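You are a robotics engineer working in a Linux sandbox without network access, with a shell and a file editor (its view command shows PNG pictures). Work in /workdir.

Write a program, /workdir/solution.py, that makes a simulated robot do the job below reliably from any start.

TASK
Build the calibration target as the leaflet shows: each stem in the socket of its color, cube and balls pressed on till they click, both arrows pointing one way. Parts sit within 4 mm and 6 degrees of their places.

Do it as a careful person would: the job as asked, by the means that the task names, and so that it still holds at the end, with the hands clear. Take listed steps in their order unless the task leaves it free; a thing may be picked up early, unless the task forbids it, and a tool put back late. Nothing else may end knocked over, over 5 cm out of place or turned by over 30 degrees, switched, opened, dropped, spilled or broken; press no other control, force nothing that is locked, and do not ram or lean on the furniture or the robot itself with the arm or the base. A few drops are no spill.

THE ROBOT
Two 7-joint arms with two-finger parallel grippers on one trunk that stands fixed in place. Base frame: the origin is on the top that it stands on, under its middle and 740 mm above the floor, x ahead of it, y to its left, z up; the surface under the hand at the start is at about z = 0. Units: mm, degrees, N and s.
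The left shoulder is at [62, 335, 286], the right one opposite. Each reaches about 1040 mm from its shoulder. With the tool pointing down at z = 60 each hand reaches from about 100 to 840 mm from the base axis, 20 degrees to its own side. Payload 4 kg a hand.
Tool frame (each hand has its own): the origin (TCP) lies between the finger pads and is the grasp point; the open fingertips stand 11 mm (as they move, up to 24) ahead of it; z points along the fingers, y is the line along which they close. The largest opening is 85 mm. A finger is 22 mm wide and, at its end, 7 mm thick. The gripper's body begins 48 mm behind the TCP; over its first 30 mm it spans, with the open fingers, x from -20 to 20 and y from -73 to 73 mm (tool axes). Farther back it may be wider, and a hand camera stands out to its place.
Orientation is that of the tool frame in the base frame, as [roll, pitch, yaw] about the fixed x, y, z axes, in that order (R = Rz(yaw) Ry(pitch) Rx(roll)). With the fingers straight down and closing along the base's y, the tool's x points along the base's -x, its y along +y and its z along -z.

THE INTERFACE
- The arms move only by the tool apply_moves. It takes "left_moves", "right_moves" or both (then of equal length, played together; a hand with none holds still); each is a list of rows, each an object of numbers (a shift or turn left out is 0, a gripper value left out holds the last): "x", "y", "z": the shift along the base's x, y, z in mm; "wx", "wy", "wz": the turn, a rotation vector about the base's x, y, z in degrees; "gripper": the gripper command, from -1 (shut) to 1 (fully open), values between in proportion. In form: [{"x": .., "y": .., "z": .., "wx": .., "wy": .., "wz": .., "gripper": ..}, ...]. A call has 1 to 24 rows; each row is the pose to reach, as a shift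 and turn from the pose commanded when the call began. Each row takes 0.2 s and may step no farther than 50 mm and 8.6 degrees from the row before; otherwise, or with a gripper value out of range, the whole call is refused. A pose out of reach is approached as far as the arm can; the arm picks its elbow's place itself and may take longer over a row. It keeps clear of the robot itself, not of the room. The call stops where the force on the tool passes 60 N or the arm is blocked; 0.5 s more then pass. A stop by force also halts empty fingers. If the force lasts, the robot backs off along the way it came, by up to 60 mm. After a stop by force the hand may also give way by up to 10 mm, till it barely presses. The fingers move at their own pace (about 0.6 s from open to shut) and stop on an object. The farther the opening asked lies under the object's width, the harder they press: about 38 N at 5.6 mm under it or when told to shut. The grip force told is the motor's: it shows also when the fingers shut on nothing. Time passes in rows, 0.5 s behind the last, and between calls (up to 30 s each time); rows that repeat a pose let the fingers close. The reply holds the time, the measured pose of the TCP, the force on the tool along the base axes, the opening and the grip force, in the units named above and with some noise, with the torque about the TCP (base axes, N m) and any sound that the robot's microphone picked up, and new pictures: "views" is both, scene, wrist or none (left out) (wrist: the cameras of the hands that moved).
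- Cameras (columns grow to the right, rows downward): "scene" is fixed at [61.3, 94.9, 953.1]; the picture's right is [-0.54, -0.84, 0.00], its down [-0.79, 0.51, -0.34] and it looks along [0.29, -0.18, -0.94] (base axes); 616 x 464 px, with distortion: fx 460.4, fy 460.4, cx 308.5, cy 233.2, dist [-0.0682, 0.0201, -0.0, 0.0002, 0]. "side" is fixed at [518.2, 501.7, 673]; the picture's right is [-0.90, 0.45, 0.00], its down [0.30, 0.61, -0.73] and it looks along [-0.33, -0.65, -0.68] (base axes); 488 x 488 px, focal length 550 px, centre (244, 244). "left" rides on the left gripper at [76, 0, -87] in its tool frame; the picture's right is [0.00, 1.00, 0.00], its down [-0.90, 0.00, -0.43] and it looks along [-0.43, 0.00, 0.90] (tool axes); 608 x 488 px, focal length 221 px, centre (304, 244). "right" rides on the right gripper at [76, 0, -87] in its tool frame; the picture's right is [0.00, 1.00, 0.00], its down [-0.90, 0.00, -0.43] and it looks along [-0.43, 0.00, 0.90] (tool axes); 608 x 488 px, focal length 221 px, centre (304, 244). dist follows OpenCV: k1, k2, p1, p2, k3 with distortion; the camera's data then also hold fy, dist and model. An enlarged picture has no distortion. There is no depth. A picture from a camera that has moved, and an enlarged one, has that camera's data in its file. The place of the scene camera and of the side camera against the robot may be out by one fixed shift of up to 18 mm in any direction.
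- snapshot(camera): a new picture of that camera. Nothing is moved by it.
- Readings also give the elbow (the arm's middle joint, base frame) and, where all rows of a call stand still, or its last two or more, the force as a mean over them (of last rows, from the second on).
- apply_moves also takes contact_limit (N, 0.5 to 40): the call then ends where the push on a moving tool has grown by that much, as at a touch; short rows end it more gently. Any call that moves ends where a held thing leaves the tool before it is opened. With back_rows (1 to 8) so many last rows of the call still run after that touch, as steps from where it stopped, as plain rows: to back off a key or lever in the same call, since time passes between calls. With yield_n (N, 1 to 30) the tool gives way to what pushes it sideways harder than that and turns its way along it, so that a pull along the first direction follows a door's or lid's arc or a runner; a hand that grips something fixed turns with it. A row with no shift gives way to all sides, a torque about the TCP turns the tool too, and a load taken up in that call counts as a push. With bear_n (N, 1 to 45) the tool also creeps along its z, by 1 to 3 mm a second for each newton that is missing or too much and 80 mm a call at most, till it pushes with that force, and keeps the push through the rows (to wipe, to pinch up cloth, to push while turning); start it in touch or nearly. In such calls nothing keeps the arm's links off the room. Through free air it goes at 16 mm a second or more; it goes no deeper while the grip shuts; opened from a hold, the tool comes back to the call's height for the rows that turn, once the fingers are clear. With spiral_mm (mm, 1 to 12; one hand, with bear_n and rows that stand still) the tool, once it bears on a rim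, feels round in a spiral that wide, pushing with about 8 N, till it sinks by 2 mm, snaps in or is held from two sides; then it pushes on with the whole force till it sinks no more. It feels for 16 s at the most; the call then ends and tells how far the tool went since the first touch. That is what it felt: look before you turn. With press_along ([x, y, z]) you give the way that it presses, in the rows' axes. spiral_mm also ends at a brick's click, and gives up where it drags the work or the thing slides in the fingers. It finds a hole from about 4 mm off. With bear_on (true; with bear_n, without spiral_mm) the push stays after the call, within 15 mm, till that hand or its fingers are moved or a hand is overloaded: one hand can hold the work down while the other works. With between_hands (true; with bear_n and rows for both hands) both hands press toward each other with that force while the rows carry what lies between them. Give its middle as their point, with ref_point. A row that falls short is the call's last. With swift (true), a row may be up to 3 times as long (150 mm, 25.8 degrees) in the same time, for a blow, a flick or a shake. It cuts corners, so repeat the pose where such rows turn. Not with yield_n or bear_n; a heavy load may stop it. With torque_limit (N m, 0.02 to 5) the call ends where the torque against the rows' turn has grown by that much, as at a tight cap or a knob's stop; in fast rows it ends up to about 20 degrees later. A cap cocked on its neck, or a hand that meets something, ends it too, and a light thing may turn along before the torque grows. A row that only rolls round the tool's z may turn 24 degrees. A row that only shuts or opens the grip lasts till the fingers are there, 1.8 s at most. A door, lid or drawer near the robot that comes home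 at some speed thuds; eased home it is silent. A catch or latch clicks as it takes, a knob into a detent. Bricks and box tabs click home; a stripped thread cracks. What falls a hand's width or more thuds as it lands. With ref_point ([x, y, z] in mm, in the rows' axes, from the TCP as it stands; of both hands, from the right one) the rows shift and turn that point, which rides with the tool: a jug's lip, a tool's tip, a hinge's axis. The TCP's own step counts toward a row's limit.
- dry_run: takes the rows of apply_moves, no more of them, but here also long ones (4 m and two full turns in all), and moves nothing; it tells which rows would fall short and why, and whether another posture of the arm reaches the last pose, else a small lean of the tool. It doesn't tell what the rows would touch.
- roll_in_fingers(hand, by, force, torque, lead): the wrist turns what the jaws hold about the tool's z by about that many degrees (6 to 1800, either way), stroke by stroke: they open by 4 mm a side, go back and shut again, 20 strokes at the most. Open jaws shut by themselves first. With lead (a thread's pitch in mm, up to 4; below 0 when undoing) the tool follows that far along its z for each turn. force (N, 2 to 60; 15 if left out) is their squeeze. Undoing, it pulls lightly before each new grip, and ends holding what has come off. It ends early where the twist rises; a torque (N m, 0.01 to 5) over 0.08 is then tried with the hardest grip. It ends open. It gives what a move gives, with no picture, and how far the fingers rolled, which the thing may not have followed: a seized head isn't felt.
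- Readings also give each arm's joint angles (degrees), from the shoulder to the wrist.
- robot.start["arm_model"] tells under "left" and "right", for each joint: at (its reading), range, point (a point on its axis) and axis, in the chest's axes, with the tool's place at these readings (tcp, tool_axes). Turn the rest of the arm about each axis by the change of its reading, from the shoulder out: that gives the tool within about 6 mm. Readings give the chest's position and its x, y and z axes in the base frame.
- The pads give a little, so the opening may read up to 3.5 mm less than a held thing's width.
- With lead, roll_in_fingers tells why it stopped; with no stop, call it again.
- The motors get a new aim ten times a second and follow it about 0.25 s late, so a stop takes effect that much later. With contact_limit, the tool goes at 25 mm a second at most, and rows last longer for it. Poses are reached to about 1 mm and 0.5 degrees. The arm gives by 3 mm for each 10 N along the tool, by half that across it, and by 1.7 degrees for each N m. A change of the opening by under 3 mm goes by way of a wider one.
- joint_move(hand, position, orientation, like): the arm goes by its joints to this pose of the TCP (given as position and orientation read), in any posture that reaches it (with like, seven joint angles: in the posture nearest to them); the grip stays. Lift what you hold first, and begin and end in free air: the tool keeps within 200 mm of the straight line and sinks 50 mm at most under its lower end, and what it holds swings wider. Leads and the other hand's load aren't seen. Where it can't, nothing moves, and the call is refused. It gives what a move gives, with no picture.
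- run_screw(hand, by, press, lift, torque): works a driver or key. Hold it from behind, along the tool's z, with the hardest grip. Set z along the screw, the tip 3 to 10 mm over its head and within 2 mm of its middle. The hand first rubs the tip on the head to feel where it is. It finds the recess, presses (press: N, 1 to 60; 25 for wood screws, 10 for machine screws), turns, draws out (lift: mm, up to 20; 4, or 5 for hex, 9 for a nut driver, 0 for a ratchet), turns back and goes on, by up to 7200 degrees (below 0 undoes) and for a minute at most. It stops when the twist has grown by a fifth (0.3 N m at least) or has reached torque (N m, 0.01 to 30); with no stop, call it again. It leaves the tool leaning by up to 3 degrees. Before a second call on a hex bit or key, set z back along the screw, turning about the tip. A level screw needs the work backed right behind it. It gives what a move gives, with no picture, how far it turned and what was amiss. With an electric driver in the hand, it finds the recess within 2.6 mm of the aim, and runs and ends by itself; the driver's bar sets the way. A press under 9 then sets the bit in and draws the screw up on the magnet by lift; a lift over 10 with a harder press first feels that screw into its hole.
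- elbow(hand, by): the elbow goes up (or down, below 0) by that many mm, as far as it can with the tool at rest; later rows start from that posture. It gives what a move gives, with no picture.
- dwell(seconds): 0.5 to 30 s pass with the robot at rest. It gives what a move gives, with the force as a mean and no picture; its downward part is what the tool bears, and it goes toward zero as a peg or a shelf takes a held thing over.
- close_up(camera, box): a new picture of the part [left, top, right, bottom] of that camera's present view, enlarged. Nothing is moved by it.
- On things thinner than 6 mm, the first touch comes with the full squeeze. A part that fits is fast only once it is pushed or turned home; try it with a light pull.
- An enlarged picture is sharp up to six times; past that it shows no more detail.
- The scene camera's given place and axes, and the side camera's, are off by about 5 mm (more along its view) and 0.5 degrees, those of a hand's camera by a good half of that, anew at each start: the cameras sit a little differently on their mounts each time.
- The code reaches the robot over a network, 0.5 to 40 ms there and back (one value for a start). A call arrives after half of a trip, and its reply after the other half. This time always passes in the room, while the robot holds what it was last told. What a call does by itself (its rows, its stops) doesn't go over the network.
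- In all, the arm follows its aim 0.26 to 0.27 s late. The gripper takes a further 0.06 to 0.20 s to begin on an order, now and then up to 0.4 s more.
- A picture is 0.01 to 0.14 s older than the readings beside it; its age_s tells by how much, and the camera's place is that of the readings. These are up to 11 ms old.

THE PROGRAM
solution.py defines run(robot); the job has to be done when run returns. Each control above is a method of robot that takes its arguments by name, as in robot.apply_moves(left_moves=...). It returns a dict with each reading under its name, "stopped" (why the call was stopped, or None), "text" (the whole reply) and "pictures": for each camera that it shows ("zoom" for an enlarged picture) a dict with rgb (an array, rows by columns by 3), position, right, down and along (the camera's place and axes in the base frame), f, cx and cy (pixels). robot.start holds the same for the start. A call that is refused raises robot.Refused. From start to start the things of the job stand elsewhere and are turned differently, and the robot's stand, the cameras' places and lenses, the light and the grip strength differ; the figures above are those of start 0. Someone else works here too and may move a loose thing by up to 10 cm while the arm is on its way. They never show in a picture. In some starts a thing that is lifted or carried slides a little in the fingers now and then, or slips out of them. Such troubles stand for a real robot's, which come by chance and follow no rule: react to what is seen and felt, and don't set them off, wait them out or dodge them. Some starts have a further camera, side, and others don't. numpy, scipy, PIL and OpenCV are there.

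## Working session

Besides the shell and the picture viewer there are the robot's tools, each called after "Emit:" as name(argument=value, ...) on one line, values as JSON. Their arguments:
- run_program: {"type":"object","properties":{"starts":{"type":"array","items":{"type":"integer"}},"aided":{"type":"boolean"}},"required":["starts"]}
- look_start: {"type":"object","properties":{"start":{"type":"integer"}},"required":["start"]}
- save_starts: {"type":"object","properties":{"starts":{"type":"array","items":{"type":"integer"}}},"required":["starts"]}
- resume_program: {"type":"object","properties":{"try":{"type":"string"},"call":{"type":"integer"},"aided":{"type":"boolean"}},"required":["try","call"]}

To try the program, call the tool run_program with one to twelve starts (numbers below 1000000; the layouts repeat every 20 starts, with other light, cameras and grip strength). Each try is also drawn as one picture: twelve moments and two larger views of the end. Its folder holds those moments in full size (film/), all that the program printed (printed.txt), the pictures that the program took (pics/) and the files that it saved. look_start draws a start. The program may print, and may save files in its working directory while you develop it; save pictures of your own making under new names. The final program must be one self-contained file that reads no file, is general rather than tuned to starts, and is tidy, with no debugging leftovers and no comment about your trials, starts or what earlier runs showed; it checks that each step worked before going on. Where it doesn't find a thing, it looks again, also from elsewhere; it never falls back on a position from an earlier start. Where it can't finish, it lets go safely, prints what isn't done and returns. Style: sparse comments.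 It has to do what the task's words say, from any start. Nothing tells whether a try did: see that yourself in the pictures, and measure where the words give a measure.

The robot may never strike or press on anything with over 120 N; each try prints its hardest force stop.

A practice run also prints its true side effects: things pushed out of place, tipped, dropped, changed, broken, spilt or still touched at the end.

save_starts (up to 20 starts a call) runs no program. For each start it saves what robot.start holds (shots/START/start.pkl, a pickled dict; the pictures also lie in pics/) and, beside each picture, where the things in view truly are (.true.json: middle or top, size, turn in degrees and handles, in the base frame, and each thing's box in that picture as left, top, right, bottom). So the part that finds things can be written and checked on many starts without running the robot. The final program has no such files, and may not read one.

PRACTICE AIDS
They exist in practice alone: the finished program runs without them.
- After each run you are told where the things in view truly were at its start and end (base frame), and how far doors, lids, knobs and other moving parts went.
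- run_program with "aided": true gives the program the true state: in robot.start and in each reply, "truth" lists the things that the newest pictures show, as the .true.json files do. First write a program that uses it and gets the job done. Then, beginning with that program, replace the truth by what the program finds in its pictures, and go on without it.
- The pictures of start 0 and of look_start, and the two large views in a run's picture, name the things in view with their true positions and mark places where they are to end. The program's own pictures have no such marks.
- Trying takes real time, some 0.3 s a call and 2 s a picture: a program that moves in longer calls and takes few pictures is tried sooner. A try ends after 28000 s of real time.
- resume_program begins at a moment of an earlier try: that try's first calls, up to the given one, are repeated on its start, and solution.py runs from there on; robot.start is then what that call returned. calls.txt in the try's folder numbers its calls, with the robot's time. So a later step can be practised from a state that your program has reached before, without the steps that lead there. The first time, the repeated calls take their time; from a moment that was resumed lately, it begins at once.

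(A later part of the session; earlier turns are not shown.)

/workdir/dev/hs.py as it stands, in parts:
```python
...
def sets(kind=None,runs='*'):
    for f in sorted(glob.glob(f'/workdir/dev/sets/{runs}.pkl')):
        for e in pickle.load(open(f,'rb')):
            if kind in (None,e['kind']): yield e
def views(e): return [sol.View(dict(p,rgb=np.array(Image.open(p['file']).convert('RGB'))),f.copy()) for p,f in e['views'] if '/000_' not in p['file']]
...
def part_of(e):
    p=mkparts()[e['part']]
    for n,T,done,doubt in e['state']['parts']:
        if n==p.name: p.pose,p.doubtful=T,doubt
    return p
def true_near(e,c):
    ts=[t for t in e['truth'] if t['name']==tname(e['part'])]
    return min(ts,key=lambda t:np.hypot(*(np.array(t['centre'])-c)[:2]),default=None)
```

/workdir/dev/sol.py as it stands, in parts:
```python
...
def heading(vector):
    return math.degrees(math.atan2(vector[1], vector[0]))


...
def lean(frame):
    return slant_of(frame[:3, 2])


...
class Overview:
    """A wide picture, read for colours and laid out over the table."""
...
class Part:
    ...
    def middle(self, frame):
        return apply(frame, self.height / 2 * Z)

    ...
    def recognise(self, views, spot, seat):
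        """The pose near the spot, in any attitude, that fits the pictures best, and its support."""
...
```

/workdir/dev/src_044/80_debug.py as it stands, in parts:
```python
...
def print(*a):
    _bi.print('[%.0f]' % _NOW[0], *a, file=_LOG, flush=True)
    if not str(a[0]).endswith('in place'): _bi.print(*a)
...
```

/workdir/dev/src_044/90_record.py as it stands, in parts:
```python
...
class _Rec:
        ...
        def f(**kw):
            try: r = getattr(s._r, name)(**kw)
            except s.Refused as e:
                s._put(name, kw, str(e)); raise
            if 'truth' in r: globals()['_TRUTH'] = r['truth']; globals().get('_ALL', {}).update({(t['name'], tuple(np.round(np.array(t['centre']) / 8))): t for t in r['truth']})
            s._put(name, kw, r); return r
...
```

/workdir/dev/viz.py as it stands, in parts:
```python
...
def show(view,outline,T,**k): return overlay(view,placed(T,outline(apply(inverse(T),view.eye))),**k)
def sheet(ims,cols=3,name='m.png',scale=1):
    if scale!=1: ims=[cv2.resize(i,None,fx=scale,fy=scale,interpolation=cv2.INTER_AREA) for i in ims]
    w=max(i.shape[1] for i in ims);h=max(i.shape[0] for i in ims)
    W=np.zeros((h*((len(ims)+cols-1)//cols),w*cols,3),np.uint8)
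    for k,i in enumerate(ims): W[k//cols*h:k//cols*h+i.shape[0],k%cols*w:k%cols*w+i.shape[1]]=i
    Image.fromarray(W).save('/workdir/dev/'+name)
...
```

View /workdir/runs/045_start95/film.png

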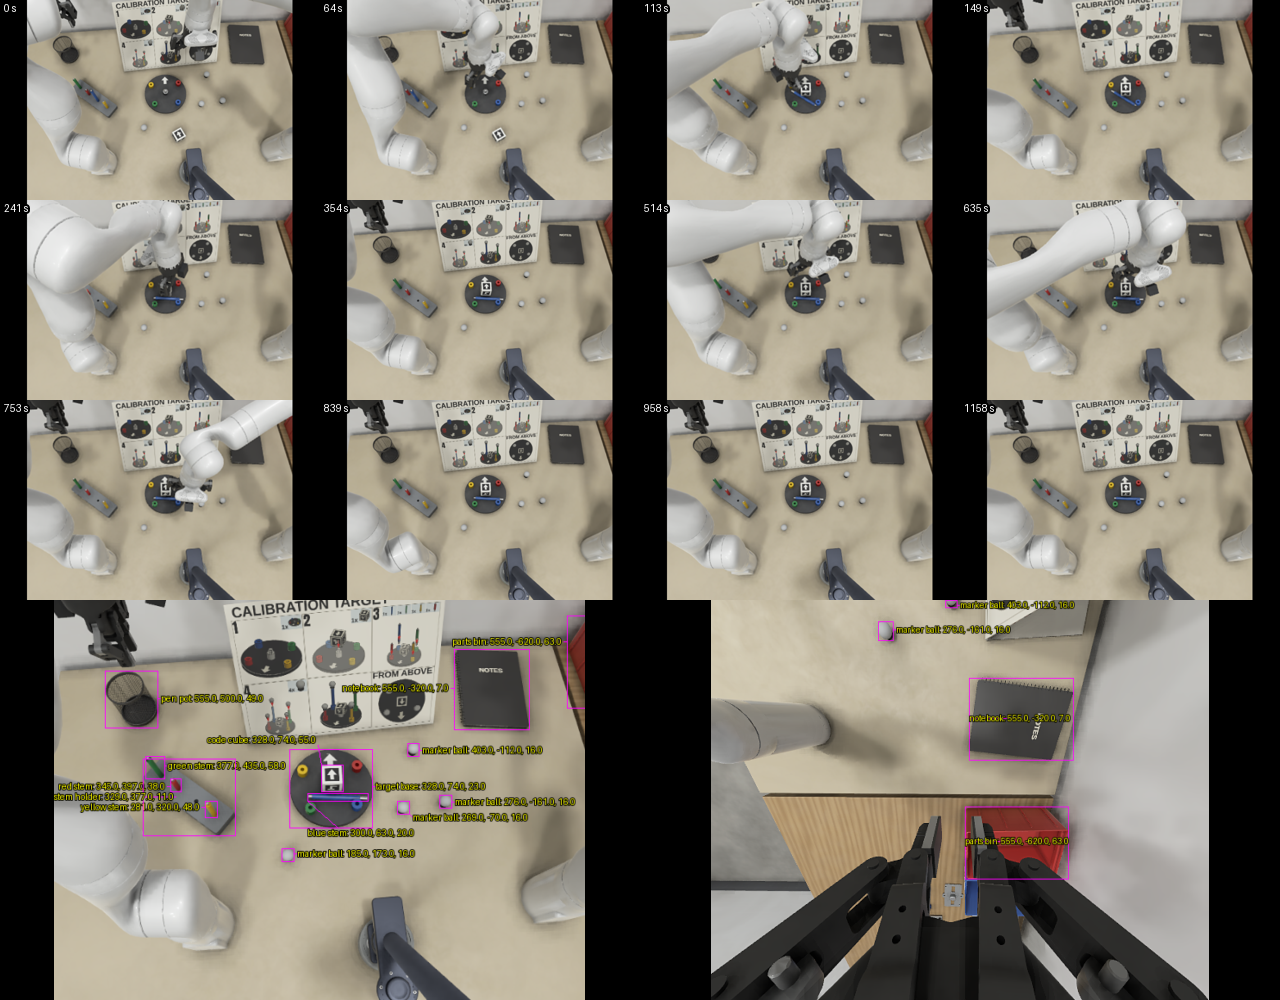

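```bash
cd /workdir; cat dev/src/15_find.py; sed -n 20,60p runs/045_start95/log.txt | cut -c1-220
```

```text
# ---------------------------------------------------------------- finding things on the table

CELL, TALLEST = 2.5, 270
GRID = np.stack(np.meshgrid(np.arange(-250, 850, CELL), np.arange(-750, 750, CELL), indexing="ij"), -1)
TABLE_COLOUR = np.array([186.0, 173.0, 150.0])
HUES = {"red": (0.88, 0.48, 0.12), "yellow": (0.2, 0.98, 0.3),
        "green": (-0.9, 0.44, 0.1), "blue": (-0.44, -0.9, 0.15)}


def ramp(values, low, high):
    return np.clip((values - low) / (high - low), 0, 1).astype(np.float32)


def on_level(points, z):
    return np.concatenate([points[..., :2], np.full_like(points[..., :1], z)], -1)


def round_mean(layer, inner, outer):
    steps = CELL * np.arange(-int(outer / CELL), int(outer / CELL) + 1)
    radius = np.hypot(*np.meshgrid(steps, steps))
    kernel = ((radius >= inner) & (radius <= outer)).astype(np.float32)
    return cv2.filter2D(layer, -1, kernel / kernel.sum())


def tints(rgb):
    """Light, redness and warmth, on a log scale."""
    red, green, blue = np.moveaxis(np.log(rgb + 8), -1, 0)
    return np.array([(red + green + blue) / 3, red - green, (red + green) / 2 - blue], np.float32)


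def coloured(view, name):
    """How surely each pixel has that colour."""
    _, redness, warmth = tints(view.smooth * view.balance)
    x, y, floor = HUES[name]
    return ramp(x * redness + y * warmth - 2 * np.abs(x * warmth - y * redness), floor, floor + 0.25)


def white_balance(view):
    """Gains that give the table, the warmest of the common tints, its usual colour."""
    pixels = view.project(on_level(GRID[100:300:2, 120:480:2], 0))
    samples = view.sample(pixels[view.inside(pixels)])
    light, _, warmth = tints(samples)
    lit = light > np.percentile(light, 90) - 0.7
    levels = np.arange(-1, 1, 0.01)
    counts = (np.abs(warmth[lit] - levels[:, None]) < 0.02).sum(1)
    level = levels[counts >= 0.35 * counts.max()][-1]
    return TABLE_COLOUR / np.median(samples[lit & (np.abs(warmth - level + 0.01) < 0.04)], 0)


class Overview:
    """A wide picture, read for colours and laid out over the table."""

    def __init__(self, view):
        self.view = view
        view.balance = white_balance(view)
        self.light, redness, warmth = tints(view.smooth * view.balance) - tints(TABLE_COLOUR)[:, None, None]
        self.coolness = -warmth
        self.table = ramp(np.hypot(redness, warmth), 0.075, 0.05) * ramp(self.light, -1.1, -0.9)
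        self.ground = np.zeros(GRID.shape[:2], np.float32)
        self.unexplained = np.ones_like(self.light)

    def discount(self, base, columns):
        """Lets the base count as bare ground and blanks the things in those columns."""
        self.ground = np.float32(np.linalg.norm(GRID - base[:2, 3], axis=-1) < DISC_RADIUS + 8)
        for x, y, radius, top in columns:
            point = np.array([x, y, top])
            cv2.circle(self.unexplained, self.view.project(point).round().astype(int).tolist(),
                       int(min(radius * self.view.scale(point), 99)) + 3, 0, -1)

    def layer(self, image, z, grid=GRID):
        pixels = self.view.project(on_level(grid, z))
        return self.view.sample(pixels, image) * self.view.inside(pixels)

    def bare_around(self, z, inner, outer):
        return round_mean(np.maximum(self.layer(self.table, z), self.ground), inner, outer)

    def slight(self, z):
        """Where there is nothing as large as the leaflet."""
        return round_mean(np.float32(self.bare_around(z, 0, 55) < 0.01), 0, 52) <= 0.002

    @property
    def cool(self):
        return ramp(self.coolness, 0.04, 0.11) * ramp(self.coolness, 0.3, 0.24) * self.unexplained


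def peaks(score, least, apart=28.0, count=8):
    """Grid indices of the highest separate peaks."""
    score, found = score.copy(), []
    while len(found) < count and score.max() > least:
        found.append(np.unravel_index(score.argmax(), score.shape))
        score[np.linalg.norm(GRID - GRID[found[-1]], axis=-1) < apart] = 0
    return found


def agreed(scores):
    """Sums the cameras' scores, allowing for their small errors."""
    return sum(0.5 * score + 0.5 * round_mean(cv2.dilate(score, np.ones((7, 7))), 0, 6) for score in scores)


def find_base(overviews):
    best, found = 1.8, None
    for overview in overviews:
        layers = {name: round_mean(overview.layer(coloured(overview.view, name), SOCKET_TOP), 0, 9)
                  for name in SOCKETS}
        gaps = round_mean(overview.layer(overview.table, DISC_TOP), DISC_RADIUS - 16, DISC_RADIUS - 2)
        for yaw in range(0, 360, 4):
            score = -4 * gaps
            for name, socket in SOCKETS.items():
                cells = np.round(apply(turn(z=yaw), (*socket, 0))[:2] / CELL).astype(int)
                score += np.roll(np.minimum(1.5 * layers[name], 0.9 + 0.1 * layers[name]), -cells, (0, 1))
            if score.max() > best:
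                best, found = score.max(), flat(GRID[np.unravel_index(score.argmax(), score.shape)], yaw)
    return found


def line_up(scene, *others):
    """Shifts the scene camera to agree with the others about the base; gives its pose if it could."""
    base, *seen = (find_base([overview]) for overview in (scene, *others))
    seen = [frame[:3, 3] for frame in seen if base is not None and frame is not None and gap(base, frame)[0] < 40]
    if not seen:
        return None
    scene.view.frame = pose(np.clip(np.mean(seen, 0) - base[:3, 3], -25, 25)) @ scene.view.frame
    return scene.view.frame


def find_cubes(overviews):
    """Poses of code faces on the table; the turn is known to a quarter only."""
    steps = CELL / 3 * np.arange(-34, 35)
    x, y = np.meshgrid(steps, steps, indexing="ij")
    yaws, scores = np.arange(0, 90, 7.5), []
    layers = [(overview.layer(np.exp(overview.light), CUBE_SIDE), ramp(overview.bare_around(20, 35, 50), 0.2, 0.6))
              for overview in overviews]
    for yaw in np.radians(yaws):
        size = np.maximum(abs(x * math.cos(yaw) + y * math.sin(yaw)), abs(y * math.cos(yaw) - x * math.sin(yaw)))
        margin, frame = (cv2.resize(np.float32((size > low) & (size < high)), (23, 23), interpolation=cv2.INTER_AREA)
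                         for low, high in ((15, 19), (10, 13)))
        views = []
        for layer, free in layers:
            means = [cv2.filter2D(layer, -1, part / part.sum()) for part in (margin, frame)]
            spread = cv2.filter2D(layer ** 2, -1, margin / margin.sum()) - means[0] ** 2
            views.append(free * ramp(means[0] - means[1] - np.sqrt(np.maximum(spread, 0)), 0.05, 0.6))
        scores.append(agreed(views))
    scores = np.array(scores)
    return [flat(GRID[at], yaws[scores[:, at[0], at[1]].argmax()]) for at in peaks(scores.max(0), 0.25, 50.0)]


def find_stems(overviews, colour):
    length, scores = STEM_LENGTH[colour], []
    foot = HOLDER_TOP - FOOT_LENGTH
    for overview in overviews:
        image = coloured(overview.view, colour) * overview.unexplained
        body = np.mean([overview.layer(image, z) for z in np.linspace(HOLDER_TOP + 4, foot + length - 12, 5)], 0)
        scores.append(overview.slight(HOLDER_TOP) * ramp(round_mean(body, 0, 4) - round_mean(body, 12, 16), 0.15, 0.8))
    return [flat(GRID[at], z=foot) for at in peaks(agreed(scores), 0.25, 45.0)]


def find_fallen_stems(overviews, colour):
    layers = [overview.layer(coloured(overview.view, colour) * overview.unexplained, 12) * overview.slight(12)
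              for overview in overviews]
    reach = STEM_LENGTH[colour] / 2
    score = sum(round_mean(layer, 0, reach) + round_mean(layer, 0, reach / 2) / 2 for layer in layers) * reach / 10
    return [slanted((*GRID[at], 12), 0, 90) @ shift(z=-reach) for at in peaks(score, 0.2, 70.0, 4)]


def find_balls(overviews):
    scores = []
    for overview in overviews:
        pale = overview.layer(overview.cool * ramp(overview.light, -0.9, -0.6), BALL_MIDDLE)
        alone = ramp(overview.bare_around(BALL_MIDDLE, 17, 24), 0.5, 0.85) * (1 - overview.ground)
        scores.append(ramp(round_mean(pale, 0, 10), 0.45, 0.9) * alone)
    return [flat(GRID[at]) for at in peaks(agreed(scores), 0.55, 24.0)]


def find_pale_things(overviews, z, radius):
    scores = []
    for overview in overviews:
        layer = overview.layer(overview.cool * np.exp(np.minimum(overview.light, 0)), z)
        around = np.sqrt(np.maximum(round_mean(layer ** 2, 1.28 * radius, 1.76 * radius), 0))
        scores.append(overview.slight(z) * ramp(round_mean(layer, 0, 0.72 * radius) - around, 0.05, 0.45))
    return [flat(GRID[at]) for at in peaks(agreed(scores), 0.3, 1.9 * radius)]


def look_up(layer, points):
    cells = np.round((np.asarray(points)[..., :2] - GRID[0, 0]) / CELL).astype(int)
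    return layer[tuple(np.clip(cells, 0, np.array(layer.shape) - 1).T)]


def bare_table(overviews):
    return np.max([overview.layer(overview.table, 0) for overview in overviews], 0)


def table_depth(overviews):
    """How far each place lies inside the table's edge, where there may be a wall."""
    _, patches = cv2.connectedComponents(np.uint8(round_mean(bare_table(overviews), 0, 15) > 0.9))
    largest = patches == np.bincount(patches[patches > 0], minlength=1).argmax()
    table = cv2.fillConvexPoly(np.zeros(largest.shape, np.uint8), cv2.convexHull(cv2.findNonZero(np.uint8(largest))), 1)
    return CELL * cv2.distanceTransform(table, cv2.DIST_L2, 5)


def clutter(overviews, grid, radius, levels):
    """Columns (x, y, radius, top) that enclose whatever no picture shows to be free."""
    solid, top = np.ones(grid.shape[:2], bool), np.zeros(grid.shape[:2])
    for z in levels:
        for overview in overviews:
            solid &= overview.layer(overview.table, z, grid) < 0.5
        top[solid] = z + 5
    return np.c_[grid[top > 0], np.full((top > 0).sum(), radius), top[top > 0]]


def distances(columns, others):
    """How far each column stands from the nearest of the others."""
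    return np.linalg.norm(columns[:, None, :2] - others[:, :2], axis=-1).min(1)


  [93] left (328.9 74.6 66.5 y-92.6 l0.0) F [-0.7  0.9  0.7] w 40.0 ['heard: snap', 'TOUCH']
  [93] press True [-0.  -0.5  0.9  0.3  0.1 -0. ]
  [96] seated True 0.99 [ 0.1  0.1  0.2  0.1  0.2 -0. ]
[96] cube: in place
  [96] plan blue stem left (312.5 360.0 112.0 y-60.0 l0.0) height 177 2 goal (278.3 27.1 16.0 y-32.7 l0.0)
  [100] inspect (312.6 358.9 6.0 y0.0 l0.1) sup [0.92, 0.56, 0.9, 0.9, 0.88, 0.54] TRUE (array([ 0.4, -0.8, -0. ]), 0)
  [100] plan blue stem left (312.7 358.8 112.0 y-60.0 l0.0) height 177 1 goal (278.3 27.1 16.0 y-2.7 l0.0)
  [109] held moved [ 0.1 -0.   0.1] [0.1 0.2 0. ] sup [0.79, 0.79, 0.67, 0.56, 0.61] TRUE (array([ 0.2, -0.4, -0.5]), 0)
  [109] fetched [ 0.4  0.1  0.   0.2  0.  -0. ] sup [0.67, 0.56, 0.61] w 12.1 TRUE (array([-0.1, -0.8, 25. ]), 0)
  [114] left (289.5 132.4 218.1 y-61.9 l0.6) F [-0.1 -0.6 -1.3] w 0.0 ['heard: thud']
  [114] DROP blue stem (289.5 132.4 218.1 y-61.9 l0.6) 0.0
[114] blue stem: (dropped on purpose)
  [130] assign blue stem [332.5 112.5]  TRUE ([305.0, 84.0, 20.0], 90)
  [130] survey base (328.6 74.8 -0.0 y-2.7 l0.0) blu(332.5 112.5 6 y0 l0) gre(377.5 435 6 y0 l0) yel(280 322.5 6 y0 l0) red(347.5 397.5 6 y0 l0) bal(182.5 175 0 y0 l0) bal(265 -72.5 0 y0 l0) bal(272.5 -165 0 y0 l0) bal(4
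  [130] plan blue stem right (332.5 112.5 112.0 y15.0 l0.0) height 293 1 goal (278.3 27.1 16.0 y12.3 l0.0)
[138] blue stem: it is not seen standing where it was expected
  [149] swing right (419.9 -379.8 380.1 y89.9 l0.2) [-9.  7. -2. 86.  0. 88. 98.]
  [165] examine (343.1 133.5 20.1 y52.7 l91.2) axis -127 sup [0.77, 0.49, 0.7] TRUE (array([-0.6, -0.2,  1.2]), 90)
  [165] plan blue stem left (280.2 50.8 39.9 y-127.2 l33.0) height 241 2 goal (278.3 27.1 16.0 y-107.7 l0.0)
  [186] left (279.0 51.5 64.8 y-127.3 l33.0) F [-0.5  0.6 -2. ] w 11.6 ['heard: pop']
  [186] held moved [4.9 0.3 5.4] [ 0.  15.3  0.1] sup [0.19, 0.57, 0.84, 0.45, 0.47] TRUE (array([5.5, 0.7, 6.1]), 75)
[192] blue stem: the left hand has met something
  [201] base (328.7 75.7 -0.0 y-2.7 l0.0) True sup [0.24]
  [203] held moved [0.1 0.  0.1] [ 0.   0.2 -0. ] sup [0.12, 0.18, 0.2, 0.18, 0.17] TRUE (array([27.4, -0.1,  7.4]), 44)
  [203] align (284.0 44.9 124.3 y-107.9 l42.7) change [ 0.1 -0.3  0.   0.2 -0.1 -0. ] sup [0.24]
  [212] press True [-0.7  0.3 -6.4 -0.3  0.1 -0.1]
  [213] left (283.3 45.3 117.9 y-108.0 l43.0) F [ 0.2 -0.3 -0.2] w 21.8 ['heard: thud']
  [219] base (328.5 74.9 -0.0 y-2.7 l0.0) True sup [0.96]
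  [222] base (328.6 75.0 -0.0 y-2.7 l0.0) True sup [0.99]
  [227] base (328.7 75.0 -0.0 y-2.7 l0.0) True sup [0.97]
  [227] seated False 0.19 [ 0.1 -0.1 -0.1  0.1  0.1  0. ]
[227] blue stem: the blue stem is not seen home on its seat
[240] blue stem: it is not where it was expected
  [264] assign blue stem [307.5  67.5] ? TRUE ([300.0, 65.0, 20.0], 90)
  [264] survey base (328.7 75.0 -0.0 y-2.7 l0.0) blu?(245.5 67.5 12 y0 l90) gre(377.5 435 6 y0 l0) yel(285 322.5 6 y0 l0) red(347.5 397.5 6 y0 l0) bal(182.5 175 0 y0 l0) bal(267.5 -70 0 y0 l0) bal(275 -162.5 0 y0 l0) bal
[288] blue stem: it is not where it was expected
  [302] swing left (419.8 379.9 379.8 y-89.9 l0.3) [-4.  7.  5. 86. -0. 88. 99.]
  [311] assign blue stem [305.  40.]  TRUE ([300.0, 65.0, 20.0], 90)
  [311] survey base (328.7 75.0 -0.0 y-2.7 l0.0) blu(305 40 6 y0 l0) gre(387.5 442.5 6 y0 l0) yel(280 322.5 6 y0 l0) red(350 400 6 y0 l0) bal(182.5 175 0 y0 l0) bal(265 -72.5 0 y0 l0) bal(272.5 -165 0 y0 l0) bal(402.5 -1
  [311] plan blue stem right (305.0 40.0 112.0 y75.0 l0.0) height 293 1 goal (278.3 27.4 16.0 y-2.7 l0.0)
[320] blue stem: it is not seen standing where it was expected
```

```bash
cd /workdir; cat dev/src/10_vision.py; cat dev/harvest.py dev/hs.py dev/t36.py dev/t29.py
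```

```text
# ---------------------------------------------------------------- pictures

class View:
    def __init__(self, picture, frame=None, balance=1.0):
        self.rgb = picture["rgb"]
        self.smooth = cv2.GaussianBlur(self.rgb.astype(np.float32), (0, 0), 0.9)
        self.size = np.array(self.rgb.shape[1::-1])
        self.focal = np.array([picture["f"], picture.get("fy", picture["f"])])
        self.centre = np.array([picture["cx"], picture["cy"]]) - 0.5
        self.bend = np.array(picture.get("dist", (0, 0)), float)[:2]
        self.frame = self.given_frame(picture) if frame is None else frame
        self.balance = balance

    @staticmethod
    def given_frame(picture):
        axes = np.array([picture["right"], picture["down"], picture["along"]]).T
        return pose(picture["position"], Rotation.from_matrix(axes).as_matrix())

    @property
    def eye(self):
        return self.frame[:3, 3]

    def stretch(self, plane):
        square = np.minimum((plane ** 2).sum(-1, keepdims=True), 4)
        return 1 + self.bend[0] * square + self.bend[1] * square ** 2

    def project(self, points):
        local = (np.asarray(points, float) - self.eye) @ self.frame[:3, :3]
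        plane = local[..., :2] / np.maximum(local[..., 2:], 1e-3)
        return self.centre + self.focal * plane * self.stretch(plane)

    def scale(self, point):
        """Pixels per mm at that point."""
        return self.focal[0] / max((point - self.eye) @ self.frame[:3, 2], 1.0)

    def inside(self, pixels, margin=1):
        return ((pixels >= margin) & (pixels <= self.size - 1 - margin)).all(-1)

    def sample(self, pixels, image=None):
        image = self.smooth if image is None else image
        grid = np.clip(pixels, -9, 9999).astype(np.float32)
        grid = grid if grid.ndim == 3 else grid[None]
        values = cv2.remap(image, grid[..., 0], grid[..., 1], cv2.INTER_LINEAR,
                           borderMode=cv2.BORDER_REPLICATE)
        return values if np.ndim(pixels) == 3 else values[0]


# ---------------------------------------------------------------- outlines
# An outline lists visible edge points in the part's frame. Each row holds the point,
# the tangent, the outward direction and the tone: 1 where the inside is the brighter
# side, -1 where it is the darker, 0 where it may be either.

def edge_rows(points, tangents, outward, tone):
    points, tangents, outward = np.broadcast_arrays(points, tangents, outward)
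    return np.c_[points, tangents, outward, np.full(len(points), tone)]


def ring(centre, radius, tone=0, count=40, axis=Z):
    first = unit(np.cross(axis, X if abs(axis[0]) < 0.9 else Y))
    angles = np.arange(count)[:, None] * 2 * np.pi / count
    outward = np.cos(angles) * first + np.sin(angles) * np.cross(axis, first)
    return edge_rows(centre + radius * outward, np.cross(axis, outward), outward, tone)


def line(start, end, outward, tone=0, count=10):
    share = (np.arange(count)[:, None] + 1) / (count + 1)
    return edge_rows(start + share * (end - start), unit(end - start), outward, tone)


def polygon(corners, tone, spacing):
    """The corners run anticlockwise in the plane z = 0."""
    corners = np.c_[corners, np.zeros(len(corners))]
    return np.vstack([line(a, b, unit(np.cross(b - a, Z)), tone, int(np.linalg.norm(b - a) / spacing) + 1)
                      for a, b in zip(corners, np.roll(corners, -1, 0))])


def placed(frame, rows):
    axes = frame[:3, :3].T
    return np.c_[apply(frame, rows[:, :3]), rows[:, 3:6] @ axes, rows[:, 6:9] @ axes, rows[:, 9]]


def flanks(eye, radius, low, high, count):
    rows, distance = [np.zeros((0, 10))], np.hypot(*eye[:2])
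    if distance > 1.5 * radius:
        for angle in math.atan2(eye[1], eye[0]) + np.array([-1, 1]) * math.acos(radius / distance):
            outward = np.array([math.cos(angle), math.sin(angle), 0])
            rows.append(line(radius * outward + low * Z, radius * outward + high * Z, outward, 0, count))
    return np.vstack(rows)


def cylinder(eye, radius, low, high, count):
    """Both rims and both flanks, hidden stretches included."""
    rims = [ring(z * Z, radius, 0, 32) for z in (low, high)]
    return np.vstack([*rims, flanks(eye, radius, low, high, count)])


def unhidden(rows, eye, girth):
    """Drops what a turned body, of radius girth(z), hides from the eye."""
    steps = np.geomspace(0.6, 60, 28)[:, None, None]
    path = rows[:, :3] + steps * unit(eye - rows[:, :3])
    return rows[~(np.hypot(path[..., 0], path[..., 1]) < girth(path[..., 2]) - 0.08).any(0)]


def stem_girth(length, z):
    shoulder = length - PIN_LENGTH
    profile = [(0, FOOT_RADIUS - 1), (1, FOOT_RADIUS), (FOOT_LENGTH, FOOT_RADIUS),
               (FOOT_LENGTH + 0.4, STEM_RADIUS), (shoulder - 0.5, STEM_RADIUS), (shoulder - 0.1, STEM_RADIUS - 0.5),
               (shoulder, PIN_RADIUS), (length - 1, PIN_RADIUS), (length, PIN_RADIUS - 1)]
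    return np.interp(z, *zip(*profile), left=0, right=0)


def stem_outline(length, eye, above=0.0):
    shoulder = length - PIN_LENGTH
    rows = np.vstack([cylinder(eye, FOOT_RADIUS, 1.0, FOOT_LENGTH, 8),
                      cylinder(eye, STEM_RADIUS, FOOT_LENGTH + 0.4, shoulder - 0.5, 24),
                      cylinder(eye, PIN_RADIUS, shoulder, length - 1.0, 5)])
    return unhidden(rows[rows[:, 2] >= above], eye, partial(stem_girth, length))


def ball_girth(z):
    sphere = np.sqrt(np.maximum(BALL_RADIUS ** 2 - (z - BALL_MIDDLE) ** 2, 0))
    return np.maximum(sphere, COLLAR_RADIUS * ((z > 0) & (z < BALL_MIDDLE)))


def sphere_outline(eye, middle=BALL_MIDDLE * Z):
    share = BALL_RADIUS / np.linalg.norm(eye - middle)
    axis = unit(eye - middle)
    return ring(middle + BALL_RADIUS * share * axis, BALL_RADIUS * math.sqrt(1 - share ** 2), 0, 60, axis)


def ball_outline(eye):
    seam = BALL_MIDDLE - math.sqrt(BALL_RADIUS ** 2 - COLLAR_RADIUS ** 2)
    rows = [sphere_outline(eye), cylinder(eye, COLLAR_RADIUS, 0.0, seam, 6), ring(0 * Z, COLLAR_RADIUS, 0, 45)]
    return unhidden(np.vstack(rows), eye, ball_girth)


def square(side, tone):
    return polygon(side / 2 * np.array([(1, 1), (-1, 1), (-1, -1), (1, -1)]), tone, 2.0)


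CODE_SQUARE = square(28.24, -1)
CUBE_ARROW = polygon([(12, 0), (-1, 10.3), (-1, 3.6), (-11, 3.6), (-11, -3.6), (-1, -3.6), (-1, -10.3)], 1, 2.0)
CUBE_BOTTOM = np.vstack([square(CUBE_SIDE, 0), square(CUBE_BORE, -1)])
CUBE_FACES = [(turn(), np.vstack([CODE_SQUARE, CUBE_ARROW])), (turn(x=180), CUBE_BOTTOM),
              *((turn(z=yaw) @ turn(y=90), CODE_SQUARE) for yaw in range(0, 360, 90))]


def cube_outline(eye):
    rows = [np.zeros((0, 10))]
    for face, pattern in CUBE_FACES:
        frame = shift(z=CUBE_SIDE / 2) @ face @ shift(z=CUBE_SIDE / 2 + 0.3)
        if unit(eye - frame[:3, 3]) @ frame[:3, 2] > 0.25:
            rows.append(placed(frame, pattern))
    return np.vstack(rows)


def base_outline(eye, empty=tuple(SOCKETS)):
    rows = []
    for colour, (x, y) in SOCKETS.items():
        rows.append(ring(np.array([x, y, SOCKET_TOP]), SOCKET_RADIUS, 1, 36))
        if colour in empty:
            rows.append(ring(np.array([x, y, SOCKET_TOP]), SOCKET_BORE, -1, 28))
    rim = ring(DISC_TOP * Z, DISC_RADIUS, -1, 90)
    rows.append(rim[((eye - rim[:, :3]) * rim[:, 6:9]).sum(1) < 0])
    return np.vstack(rows)


# ---------------------------------------------------------------- fitting outlines to edges

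def in_picture(view, rows):
    """Pixels and outward picture normals of an outline in the base frame."""
    pixels = view.project(rows[:, :3])
    tangents = view.project(rows[:, :3] + 0.05 * rows[:, 3:6]) - pixels
    normals = unit(tangents[:, ::-1] * (1, -1))
    outward = view.project(rows[:, :3] + 0.05 * rows[:, 6:9]) - pixels
    return pixels, normals * np.where((normals * outward).sum(1) < 0, -1, 1)[:, None]


def contrast(inner, outer, tone):
    """Relative strength of an edge of the expected tone."""
    step = inner - outer
    strength = np.where(tone == 0, np.linalg.norm(step, axis=-1) / 1.4,
                        tone * (inner.max(-1) - outer.max(-1)))
    return strength / (0.5 * (inner + outer).mean(-1) + 40)


def nearest_edges(view, rows, reach):
    """For each outline point: the edge pixel, the normal, its offset and whether there is an edge."""
    pixels, normals = in_picture(view, rows)
    span = max(3.0, reach * view.scale(rows[:, :3].mean(0)))
    offsets = np.arange(-math.ceil(span) - 1, math.ceil(span) + 1.1, 0.5)
    profile = view.sample(pixels[:, None] + offsets[:, None] * normals[:, None])
    inner, outer, offsets = profile[:, :-4], profile[:, 4:], offsets[2:-2]
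    strength = contrast(inner, outer, rows[:, 9:])
    peak = (strength[:, 1:-1] >= strength[:, :-2]) & (strength[:, 1:-1] > strength[:, 2:])
    merit = peak * np.sqrt(np.maximum(strength[:, 1:-1], 0)) * np.exp(-(offsets[1:-1] / span) ** 2)
    best = merit.argmax(1) + 1
    index = np.arange(len(rows))
    slope = np.linalg.norm(inner - outer, axis=-1)
    before, at, after = (slope[index, best + k] for k in (-1, 0, 1))
    offset = offsets[best] + 0.25 * np.clip((before - after) / np.minimum(before - 2 * at + after, -1e-6), -2, 2)
    found = (merit.max(1) > 0) & (strength[index, best] > 0.035) & view.inside(pixels, 3)
    return pixels + offset[:, None] * normals, normals, offset, found


def solve(misses, start, spread, tolerance, worth):
    """Robust least squares with a prior about zero; all the misses count as worth independent ones."""
    values = start.copy()
    for _ in range(2):
        miss = misses(values)
        slopes = np.array([(misses(values + 1e-3 * e) - miss) / 1e-3 for e in np.eye(len(values))]).T
        weights = worth / max(len(miss), worth) / (1 + (miss / tolerance) ** 2) ** 1.5 / 0.3 ** 2
        normal = slopes.T @ (slopes * weights[:, None]) + np.diag(spread ** -2.0)
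        values -= np.linalg.solve(normal, slopes.T @ (weights * miss) + values / spread ** 2)
    return values


def fit(views, outline, place, spread, reach, start=0.0):
    """Fits the values of place(values, view), a part's pose, to the views' edges.

    Gives the values and the share of the outline that lies on edges.
    """
    spread = np.maximum(np.asarray(spread, float), 1e-3)
    values = np.zeros(len(spread)) + start
    reaches = np.r_[np.geomspace(reach, 0.4, 5), 0.4]
    for step, width in enumerate(reaches):
        marks, hits = [], [np.zeros(1)]
        for view in views:
            frame = place(values, view)
            rows = outline(apply(inverse(frame), view.eye))
            if len(rows):
                edges, normals, offsets, found = nearest_edges(view, placed(frame, rows), width)
                scale = view.scale(frame[:3, 3])
                marks.append((view, rows[found, :3], edges[found], normals[found] / scale))
                hits.append(found & (np.abs(offsets) < max(1.2, 0.25 * scale)))
        if step == len(reaches) - 1 or not marks:
            return values, np.concatenate(hits).mean()

        def misses(trial):
            return np.concatenate([((view.project(apply(place(trial, view), points)) - edges) * normals).sum(1)
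                                   for view, points, edges, normals in marks])

        values = solve(misses, values, spread, 0.4 * width, 20 * len(views) ** 2)


def locate(views, outline, guess, spread, reach=2.0, about=None):
    """Refines a part's pose; spread bounds its shifts and turns in the frame about."""
    about = guess if about is None else about
    rest = inverse(about) @ guess

    def place(values, _view=None):
        return about @ nudge(values) @ rest

    values, support = fit(views, outline, place, spread, reach)
    return place(values), support


def share_on_edges(view, outline, frame):
    return locate([view], outline, frame, np.zeros(6), 0.4)[1]


def merits(view, outline, guesses, blur):
    """How well each guess's outline lies on the picture's edges, at a coarse scale."""
    width = max(1.0, blur * view.scale(guesses[0][:3, 3]))
    image = cv2.GaussianBlur(view.smooth, (0, 0), 0.5 * width)
    result, rows, seen_from = [], None, None
    for guess in guesses:
        eye = apply(inverse(guess), view.eye)
        if rows is None or unit(eye) @ seen_from < 0.995:
            rows, seen_from = outline(eye), unit(eye)
        if not len(rows):
            result.append(0.0)
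            continue
        pixels, normals = in_picture(view, placed(guess, rows))
        inner, outer = view.sample(np.array([pixels - width * normals, pixels + width * normals]), image)
        strength = np.clip(contrast(inner, outer, rows[:, 9]), -0.3, 0.3) * view.inside(pixels)
        result.append(strength.sum() / (len(rows) + 10))
    return np.array(result)


def likeliest(views, outline, guesses, blur, count=3):
    total = sum(merits(view, outline, guesses, blur) for view in views)
    return [guesses[i] for i in np.argsort(total)[::-1][:count]]


def search(views, outline, guesses, spread, radius, step, middle=0 * Z):
    """The pose within the radius of any guess that fits the pictures best, and its support."""
    offsets = np.arange(-radius, radius + 0.1, step)
    around = [shift(x, y) @ guess for guess in guesses for x, y in product(offsets, repeat=2)]
    fits = [locate(views, outline, guess, spread, step, pose(apply(guess, middle)))
            for guess in guesses[:1] + likeliest(views, outline, around, step / 2)]
    return max(fits, key=lambda found: found[1])


def find_sphere(views, middles):
    """The one of those points round which the views show the sharpest rim of a ball."""
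    total, centre = 0, middles.mean(0)
    for view in views:
        rows = sphere_outline(view.eye - centre, 0 * Z)
        width = max(1.0, 0.75 * view.scale(centre))
        across = width * in_picture(view, placed(pose(centre), rows))[1]
        along = across[:, ::-1] * (1, -1)
        pixels = view.project(middles[:, None] + rows[:, :3])
        core, inner, outer, beyond, left, right = (
            view.sample(pixels + step) for step in (-3 * across, -across, across, 3 * across, -along, along))
        sharpness = (contrast(inner, outer, 0) - contrast(left, right, 0)
                     - (contrast(core, inner, 0) + contrast(outer, beyond, 0)) / 2)
        total = total + (np.tanh(np.maximum(sharpness, 0) / 0.08) * view.inside(pixels)).mean(1)
    return middles[total.argmax()]


"""harvest.py DIR : replays a run and pickles its surveys / examines / inspects with the truth to dev/sets/DIR.pkl"""
import sys,os,pickle,copy,types,io,contextlib,numpy as np,cv2
from replay import *
cv2.setNumThreads(1)
name=sys.argv[1]; d,recs=records('/workdir/runs/'+name)
os.makedirs('/tmp/h_'+name,exist_ok=True); os.chdir('/tmp/h_'+name)
text=open(d+'/solution.py').read().split('import pickle as _pk')[0]
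m=types.ModuleType('m'); exec(compile(text,'solution','exec'),m.__dict__)
R=Fake(recs,float(sys.argv[2]) if len(sys.argv)>2 else 1e9); VIEWS=[]; vi=m.View.__init__; OUT=[]
def init(s,pic,*a,**k):
    vi(s,pic,*a,**k); s.pic={k:v for k,v in pic.items() if k!='rgb'}; VIEWS.append(s)
    for k in range(max(0,len(VIEWS)-30),len(VIEWS)-20): VIEWS[k]=None
m.View.__init__=init
def pack(vs): return [(v.pic,v.frame.copy()) for v in vs if v]
def truth(a,b):
    out={}
    for n,k,r in recs[a:b+1]:
        if isinstance(r,dict):
            for t in r.get('truth',[]): out[(t['name'],tuple(np.round(np.array(t['centre'])/6)))]=t
    return list(out.values())
def state(j): return dict(base=j.base,parts=[(p.name,None if p.pose is None else p.pose.copy(),p.done,p.doubtful) for p in j.parts],clutter=j.clutter.copy(),body=j.body.copy(),table=j.table,mistaken=list(j.mistaken),mounts=[a.mount for a in j.arms])
def hook(kind,get):
    f=getattr(m.Job,kind)
    def g(j,*a):
        n,i,st,t=len(VIEWS),R.i,state(j),R.time; ok=False
        try: r=f(j,*a); ok=True; return r
        finally:
            part=get(a); vs=VIEWS[n:]
            OUT.append(dict(kind=kind,t=t,call=i,run=name,part=part and part.name,state=st,after=state(j),ok=ok,views=pack(vs),truth=truth(i+1,R.i)))
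    setattr(m.Job,kind,g)
hook('survey',lambda a:a[0] if a else None); hook('examine',lambda a:a[0]); hook('inspect',lambda a:a[1])
with contextlib.redirect_stdout(io.StringIO()):
    try: m.Job(R).run()
    except End: pass
os.makedirs('/workdir/dev/sets',exist_ok=True); pickle.dump(OUT,open(f'/workdir/dev/sets/{name}.pkl','wb')); print(name,len(OUT),R.time)
import pickle,glob,numpy as np,sol
from PIL import Image
from viz import *
def sets(kind=None,runs='*'):
    for f in sorted(glob.glob(f'/workdir/dev/sets/{runs}.pkl')):
        for e in pickle.load(open(f,'rb')):
            if kind in (None,e['kind']): yield e
def views(e): return [sol.View(dict(p,rgb=np.array(Image.open(p['file']).convert('RGB'))),f.copy()) for p,f in e['views'] if '/000_' not in p['file']]
def tname(n): return 'marker ball' if n.startswith('ball') else 'code cube' if n=='cube' else n
def mkparts():
    stems=[sol.Stem(c) for c in sol.STEM_LENGTH]; return {p.name:p for p in [sol.Cube(),*stems,*map(sol.Ball,reversed(stems))]}
def part_of(e):
    p=mkparts()[e['part']]
    for n,T,done,doubt in e['state']['parts']:
        if n==p.name: p.pose,p.doubtful=T,doubt
    return p
def true_near(e,c):
    ts=[t for t in e['truth'] if t['name']==tname(e['part'])]
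    return min(ts,key=lambda t:np.hypot(*(np.array(t['centre'])-c)[:2]),default=None)
# real planner on balls laid at random on the disc; true clash by a fine model
from hs import *
from replay import records,load
import sys,time,sol
src=open('t35.py').read(); exec(src[src.index('def solids'):src.index('C=solids()')])
run=sys.argv[1]; e=min(sets('examine',run),key=lambda e:abs(e['t']-float(sys.argv[2])))
class R:
    class Refused(Exception): pass
    start=load(records('/workdir/runs/'+e['run'])[1][0][2])
    def dry_run(s,**k): return {'text':''}
j=Job(R()); j.make_room=lambda *a:None; st=e['state']; j.base,j.clutter,j.body=st['base'],st['clutter'],st['body']
for a in j.arms: a.aim=a.park; a.readings[a.name+'_position']=a.park[:3,3]
for q,(n,P,done,doubt) in zip(j.parts,st['parts']):
    q.pose,q.done,q.doubtful=P,done,doubt
    if n==e['part']: part=q
C=solids([p.stem.colour for p in j.parts[5:] if p.done])
pts=[(x,y) for x in np.arange(-84,85,8.) for y in np.arange(-84,85,8.) if np.hypot(x,y)<84 and max(abs(x),abs(y))>32 and min(np.hypot(x-a,y-b) for a,b in SOCKETS.values())>23]
rng=np.random.default_rng(0); good=0; N=int(sys.argv[3])
for k in range(N):
    x,y=(48,-3) if k==0 else pts[rng.integers(len(pts))]
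    part.pose=j.base@slanted((x,y,25.5),rng.uniform(0,360),78.5)@shift(z=-18.5); part.doubtful=True; t=time.time()
    try: arm,g,way,goal=j.plan(part)
    except Trouble as tr: print((x,y),tr); continue
    c=clash(apply(inverse(j.base)@g,dense(part.opening)),C,True); good+=c<0; cl=headroom(apply(g,dense(part.opening)),j.clutter[j.clutter[:,3]>30],0)
    print((int(x),int(y)),arm.name,'y%.0f tilt %.0f camz %.1f clash %.1f clutter %.0f goal lean %.0f %.1fs'%(heading(g[:3,0]),180-lean(g),g[2,0],c,cl,lean(goal),time.time()-t),flush=True)
print('good',good,'of',N)
# t29.py DIR t0 t1 : sheet of the pictures taken in that time span
from viz import *
from replay import records
d,recs=records('/workdir/runs/'+sys.argv[1]); t=0; ims=[]
for n,k,r in recs:
    if isinstance(r,dict):
        t=r.get('time',t)
        if float(sys.argv[2])<=t<=float(sys.argv[3]):
            for c,p in r.get('pictures',{}).items():
                if len(sys.argv)<5 or c in sys.argv[4:]: print(t,p['file']); ims.append(np.array(Image.open(p['file']).convert('RGB')))
sheet(ims,3,scale=.75)
```

```bash
cd /workdir/dev; (timeout 550 python3 harvest.py 045_start95 700 &  timeout 550 python3 harvest.py 045_start91 1200; wait); sed -n 60,100p ../runs/045_start95/log.txt | cut -c1-200; cat t45.py | head -30; cat viz.py
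```

```text
045_start95 28 701.0
045_start91 46 1200.5
[320] blue stem: it is not seen standing where it was expected
[343] blue stem: it is not where it was expected
  [368] assign blue stem [305.  112.5]  TRUE ([300.0, 65.0, 20.0], 90)
  [368] survey base (328.7 75.0 -0.0 y-2.7 l0.0) blu(305 112.5 6 y0 l0) gre(380 437.5 6 y0 l0) yel(282.5 322.5 6 y0 l0) red(347.5 400 6 y0 l0) bal(182.5 175 0 y0 l0) bal(265 -72.5 0 y0 l0) bal(272.5 -
  [368] plan blue stem right (305.0 112.5 112.0 y0.0 l0.0) height 293 1 goal (278.3 27.4 16.0 y-2.7 l0.0)
[378] blue stem: it is not seen standing where it was expected
  [390] swing right (420.0 -380.3 379.7 y90.2 l0.1) [-10.   7.  -2.  86.   0.  88.  98.]
  [406] examine (292.2 3.2 20.5 y88.2 l90.0) axis 82 sup [0.86, 0.74, 0.74] TRUE (array([-0.4,  0.3, -0.6]), 90)
  [406] plan blue stem left (297.1 40.0 42.2 y-97.6 l12.0) height 109 1 goal (481.8 371.8 5.9 y-135.0 l90.0)
  [416] left (296.7 39.6 95.5 y-97.6 l12.0) F [-0.5 -0.7  2.3] w 21.9 ['TOUCH']
[416] blue stem: the left arm was stopped: stopped in row 6 (left hand): the force on the tool changed by as much as was asked; the commanded pose now lies on the row's line, as far along as the tool 
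[431] blue stem: it is not where it was expected
  [450] assign blue stem [317.5 117.5] ? TRUE ([300.0, 65.0, 20.0], 90)
  [450] survey base (328.7 75.0 -0.0 y-2.7 l0.0) blu?(255.5 117.5 12 y0 l90) gre(377.5 435 6 y0 l0) yel(282.5 320 6 y0 l0) red(347.5 397.5 6 y0 l0) bal(182.5 177.5 0 y0 l0) bal(270 -67.5 0 y0 l0) bal(
[474] blue stem: it is not where it was expected
  [488] swing left (420.1 380.7 380.1 y-90.1 l0.2) [-5.  7.  4. 86. -0. 88. 99.]
  [499] assign blue stem [362.5  85. ] ? TRUE ([300.0, 65.0, 20.0], 90)
  [499] survey base (328.7 75.0 -0.0 y-2.7 l0.0) blu?(300.5 85 12 y0 l90) gre(377.5 435 6 y0 l0) yel(282.5 320 6 y0 l0) red(347.5 397.5 6 y0 l0) bal(182.5 175 0 y0 l0) bal(265 -70 0 y0 l0) bal(272.5 -
[524] blue stem: it is not where it was expected
  [544] assign blue stem [297.5 -17.5] ? TRUE ([300.0, 65.0, 20.0], 90)
  [544] survey base (328.7 75.0 -0.0 y-2.7 l0.0) blu?(235.5 -17.5 12 y0 l90) gre(377.5 435 6 y0 l0) yel(280 322.5 6 y0 l0) red(347.5 397.5 6 y0 l0) bal(182.5 175 0 y0 l0) bal(265 -72.5 0 y0 l0) bal(27
[563] blue stem: it is not where it was expected
  [584] assign blue stem [312.5 137.5] ? TRUE ([300.0, 65.0, 20.0], 90)
  [584] survey base (328.7 75.0 -0.0 y-2.7 l0.0) blu?(250.5 137.5 12 y0 l90) gre(377.5 435 6 y0 l0) yel(285 322.5 6 y0 l0) red(347.5 397.5 6 y0 l0) bal(182.5 175 0 y0 l0) bal(267.5 -67.5 0 y0 l0) bal(
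  [606] examine (292.3 3.4 20.3 y81.5 l89.9) axis 82 sup [0.72, 0.49, 0.63] TRUE (array([-0.5,  0.1, -0.4]), 90)
  [616] plan blue stem right (297.2 40.2 42.0 y82.4 l12.0) height 303 1 goal (338.2 228.2 5.9 y45.0 l90.0)
  [624] right (298.3 36.8 57.8 y82.4 l11.8) F [-1.5 -0.5  0.3] w 21.5 ['TOUCH']
[624] blue stem: the right arm was stopped: stopped in row 12 (right hand): the force on the tool changed by as much as was asked; the commanded pose now lies on the row's line, as far along as the to
[644] blue stem: it is not where it was expected
  [658] swing left (420.3 380.5 379.9 y-89.9 l0.2) [-6.  7.  3. 86. -0. 88. 98.]
  [668] assign blue stem [312.5 107.5]  TRUE ([300.0, 65.0, 20.0], 90)
  [668] survey base (328.7 75.0 -0.0 y-2.7 l0.0) blu(312.5 107.5 6 y0 l0) gre(387.5 442.5 6 y0 l0) yel(280 322.5 6 y0 l0) red(350 400 6 y0 l0) bal(182.5 175 0 y0 l0) bal(265 -72.5 0 y0 l0) bal(272.5 -
  [668] plan blue stem right (312.5 107.5 112.0 y75.0 l0.0) height 293 1 goal (278.3 27.4 16.0 y-2.7 l0.0)
[677] blue stem: it is not seen standing where it was expected
[702] blue stem: it is not where it was expected
  [727] assign blue stem [300.   0.]  TRUE ([300.0, 65.0, 20.0], 90)
  [727] survey base (328.7 75.0 -0.0 y-2.7 l0.0) blu(300 0 6 y0 l0) gre(382.5 440 6 y0 l0) yel(282.5 322.5 6 y0 l0) red(350 400 6 y0 l0) bal(182.5 175 0 y0 l0) bal(265 -72.5 0 y0 l0) bal(272.5 -165 0 
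  [727] plan blue stem right (300.0 0.0 112.0 y-15.0 l0.0) height 293 1 goal (278.3 27.4 16.0 y12.3 l0.0)
[736] blue stem: it is not seen standing where it was expected
  [749] examine (292.0 3.0 20.4 y17.7 l90.0) axis 82 sup [0.57, 0.43, 0.75] TRUE (array([-0.9,  0.7, -0.4]), 90)
  [763] swing right (419.8 -380.4 380.2 y90.1 l0.1) [-11.   7.  -4.  86.   0.  87.  98.]
# offline calibration from an unrecorded run's own pictures
from raw import *
def calib(run,rec,h,names,base):
    d,recs=records('/workdir/runs/'+rec); s=recs[0][2]
    F=View.given_frame(s['pictures'][h]); tool=pose(s[h+'_position'],F[:3,:3]@CAMERA_AXES.T); given=inverse(tool)@F
    views=[rawview(run,n+'_zoom',inverse(given)@CAMERA_MOUNT) for n in names]
    def place(values, view): return view.frame @ inverse(view.frame @ nudge(values[:6])) @ base @ flat(values[6:8], values[8])
    def misses(values): return np.ravel([view.project(apply(place(values, view), corners)) - view.project(apply(frame, corners)) for view, frame in zip(views, seen)])
    corners = np.c_[list(SOCKETS.values()), [SOCKET_TOP] * 4]
    seen = [search([view], base_outline, [base], (5, 5, 5, 0, 0, 3), 18, 3)[0] for view in views]
    spread = np.array([5, 5, 5, 0.6, 0.6, 0.6, 10, 10, 5])
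    values, support = fit(views, base_outline, place, spread, 2.0, solve(misses, 0 * spread, spread, 1e3, 1))
    m=CAMERA_MOUNT@nudge(values[:6]); print(run,h,difference(CAMERA_MOUNT,m),'sup %.2f'%support,values[6:])
    return inverse(given)@m
if __name__=='__main__':
    calib('042_start316','043_start316','right',('022','026','029'),flat((249,-58),-115))
    calib('042_start316','043_start316','left',('040','044','047'),flat((249,-58),-115))
    calib('042_start313','043_start313','right',('027','030','034'),flat((227,-79),-190))
    calib('042_start314','043_start314','right',('022','026','029'),flat((370,-146),180))
import sys,pickle,os
from sol import *
from PIL import Image
np.set_printoptions(precision=2,suppress=True,linewidth=200)
def overlay(view,rows,out=None,col=(255,0,255),s=1):
    im=cv2.resize(view.rgb,None,fx=s,fy=s,interpolation=cv2.INTER_CUBIC) if out is None else out
    im=im.copy()
    for u in view.project(rows[:,:3]):
        if np.abs(u).max()<5000: cv2.circle(im,tuple(np.round(((u+.5)*s-.5)*8).astype(int)),8,col,-1,cv2.LINE_AA,3)
    return im
def show(view,outline,T,**k): return overlay(view,placed(T,outline(apply(inverse(T),view.eye))),**k)
def sheet(ims,cols=3,name='m.png',scale=1):
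    if scale!=1: ims=[cv2.resize(i,None,fx=scale,fy=scale,interpolation=cv2.INTER_AREA) for i in ims]
    w=max(i.shape[1] for i in ims);h=max(i.shape[0] for i in ims)
    W=np.zeros((h*((len(ims)+cols-1)//cols),w*cols,3),np.uint8)
    for k,i in enumerate(ims): W[k//cols*h:k//cols*h+i.shape[0],k%cols*w:k%cols*w+i.shape[1]]=i
    Image.fromarray(W).save('/workdir/dev/'+name)
def oldview(f,m):
    d=pickle.load(open(f,'rb'));c=d['pic'];tool=pose(d['pose'][d['cam']][0],View.given_frame(c)[:3,:3]@CAMERA_AXES.T)
    v=View(c,tool@shift(76.3+m[0],m[1],-86.7+m[2])@turn(*m[3:])@pose(axes=CAMERA_AXES)); v.tool=tool; return v
def kept(f):
    d=pickle.load(open(f,'rb')); return View(d,d['frame'])
```

```bash
cd /workdir/dev; cat > t51.py <<'E'
from hs import *
import sys,time
ims=[]
for e in sets('examine',sys.argv[1]):
    p=part_of(e); vs=views(e)[::2]; spot=p.middle(p.pose); t=true_near(e,spot)
    for v in vs: v.balance=Overview(views(e)[1]).view.balance
    t0=time.time(); f,s=p.recognise(vs,spot,e['state']['base']@p.seat)
    print(round(e['t']),spot.round(0),len(vs),'sup %.2f'%s,p.middle(f).round(1),round(lean(f)),round(heading(f[:3,2])),t and t['centre'],'%.1fs'%(time.time()-t0),flush=True)
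    if len(ims)<12: ims+=[show(v,p.outline,f) for v in vs]
sheet(ims,3,scale=.66)
E
python3 t51.py 045_start95
```

```text
140 [332. 112.  68.] 3 sup 0.69 [305.6  84.3  18.8] 91 -127 [305.0, 84.0, 20.0] 1.2s
229 [278.  27.  78.] 3 sup 0.32 [300.1  65.1  21.5] 92 81 [300.0, 65.0, 20.0] 1.2s
264 [308.  68.  12.] 3 sup 0.28 [299.8  67.4  22.1] 107 71 [300.0, 65.0, 20.0] 1.1s
322 [305.  40.  68.] 3 sup 0.40 [298.8  68.2  15.5] 112 85 [300.0, 65.0, 20.0] 1.3s
380 [305. 112.  68.] 3 sup 0.75 [300.4  64.7  20.6] 90 82 [300.0, 65.0, 20.0] 1.1s
418 [300.  65.  21.] 3 sup 0.10 [279.3  26.8  78.8] 1 168 [300.0, 65.0, 20.0] 0.3s
450 [318. 118.  12.] 3 sup 0.23 [315.2  78.5  -0.7] 55 -124 [300.0, 65.0, 20.0] 1.1s
499 [362.  85.  12.] 3 sup 0.23 [322.5  48.9  67.8] 58 25 [300.0, 65.0, 20.0] 1.1s
544 [298. -18.  12.] 3 sup 0.32 [294.3  39.5  14. ] 157 -174 [300.0, 65.0, 20.0] 1.2s
584 [312. 138.  12.] 3 sup 0.61 [300.5  64.9  20.4] 90 82 [300.0, 65.0, 20.0] 1.2s
627 [300.  65.  20.] 3 sup 0.08 [278.   26.8  78.1] 0 153 [300.0, 65.0, 20.0] 0.3s
679 [312. 108.  68.] 2 sup 0.76 [300.3  64.4  20.8] 90 82 [300.0, 65.0, 20.0] 0.8s
```

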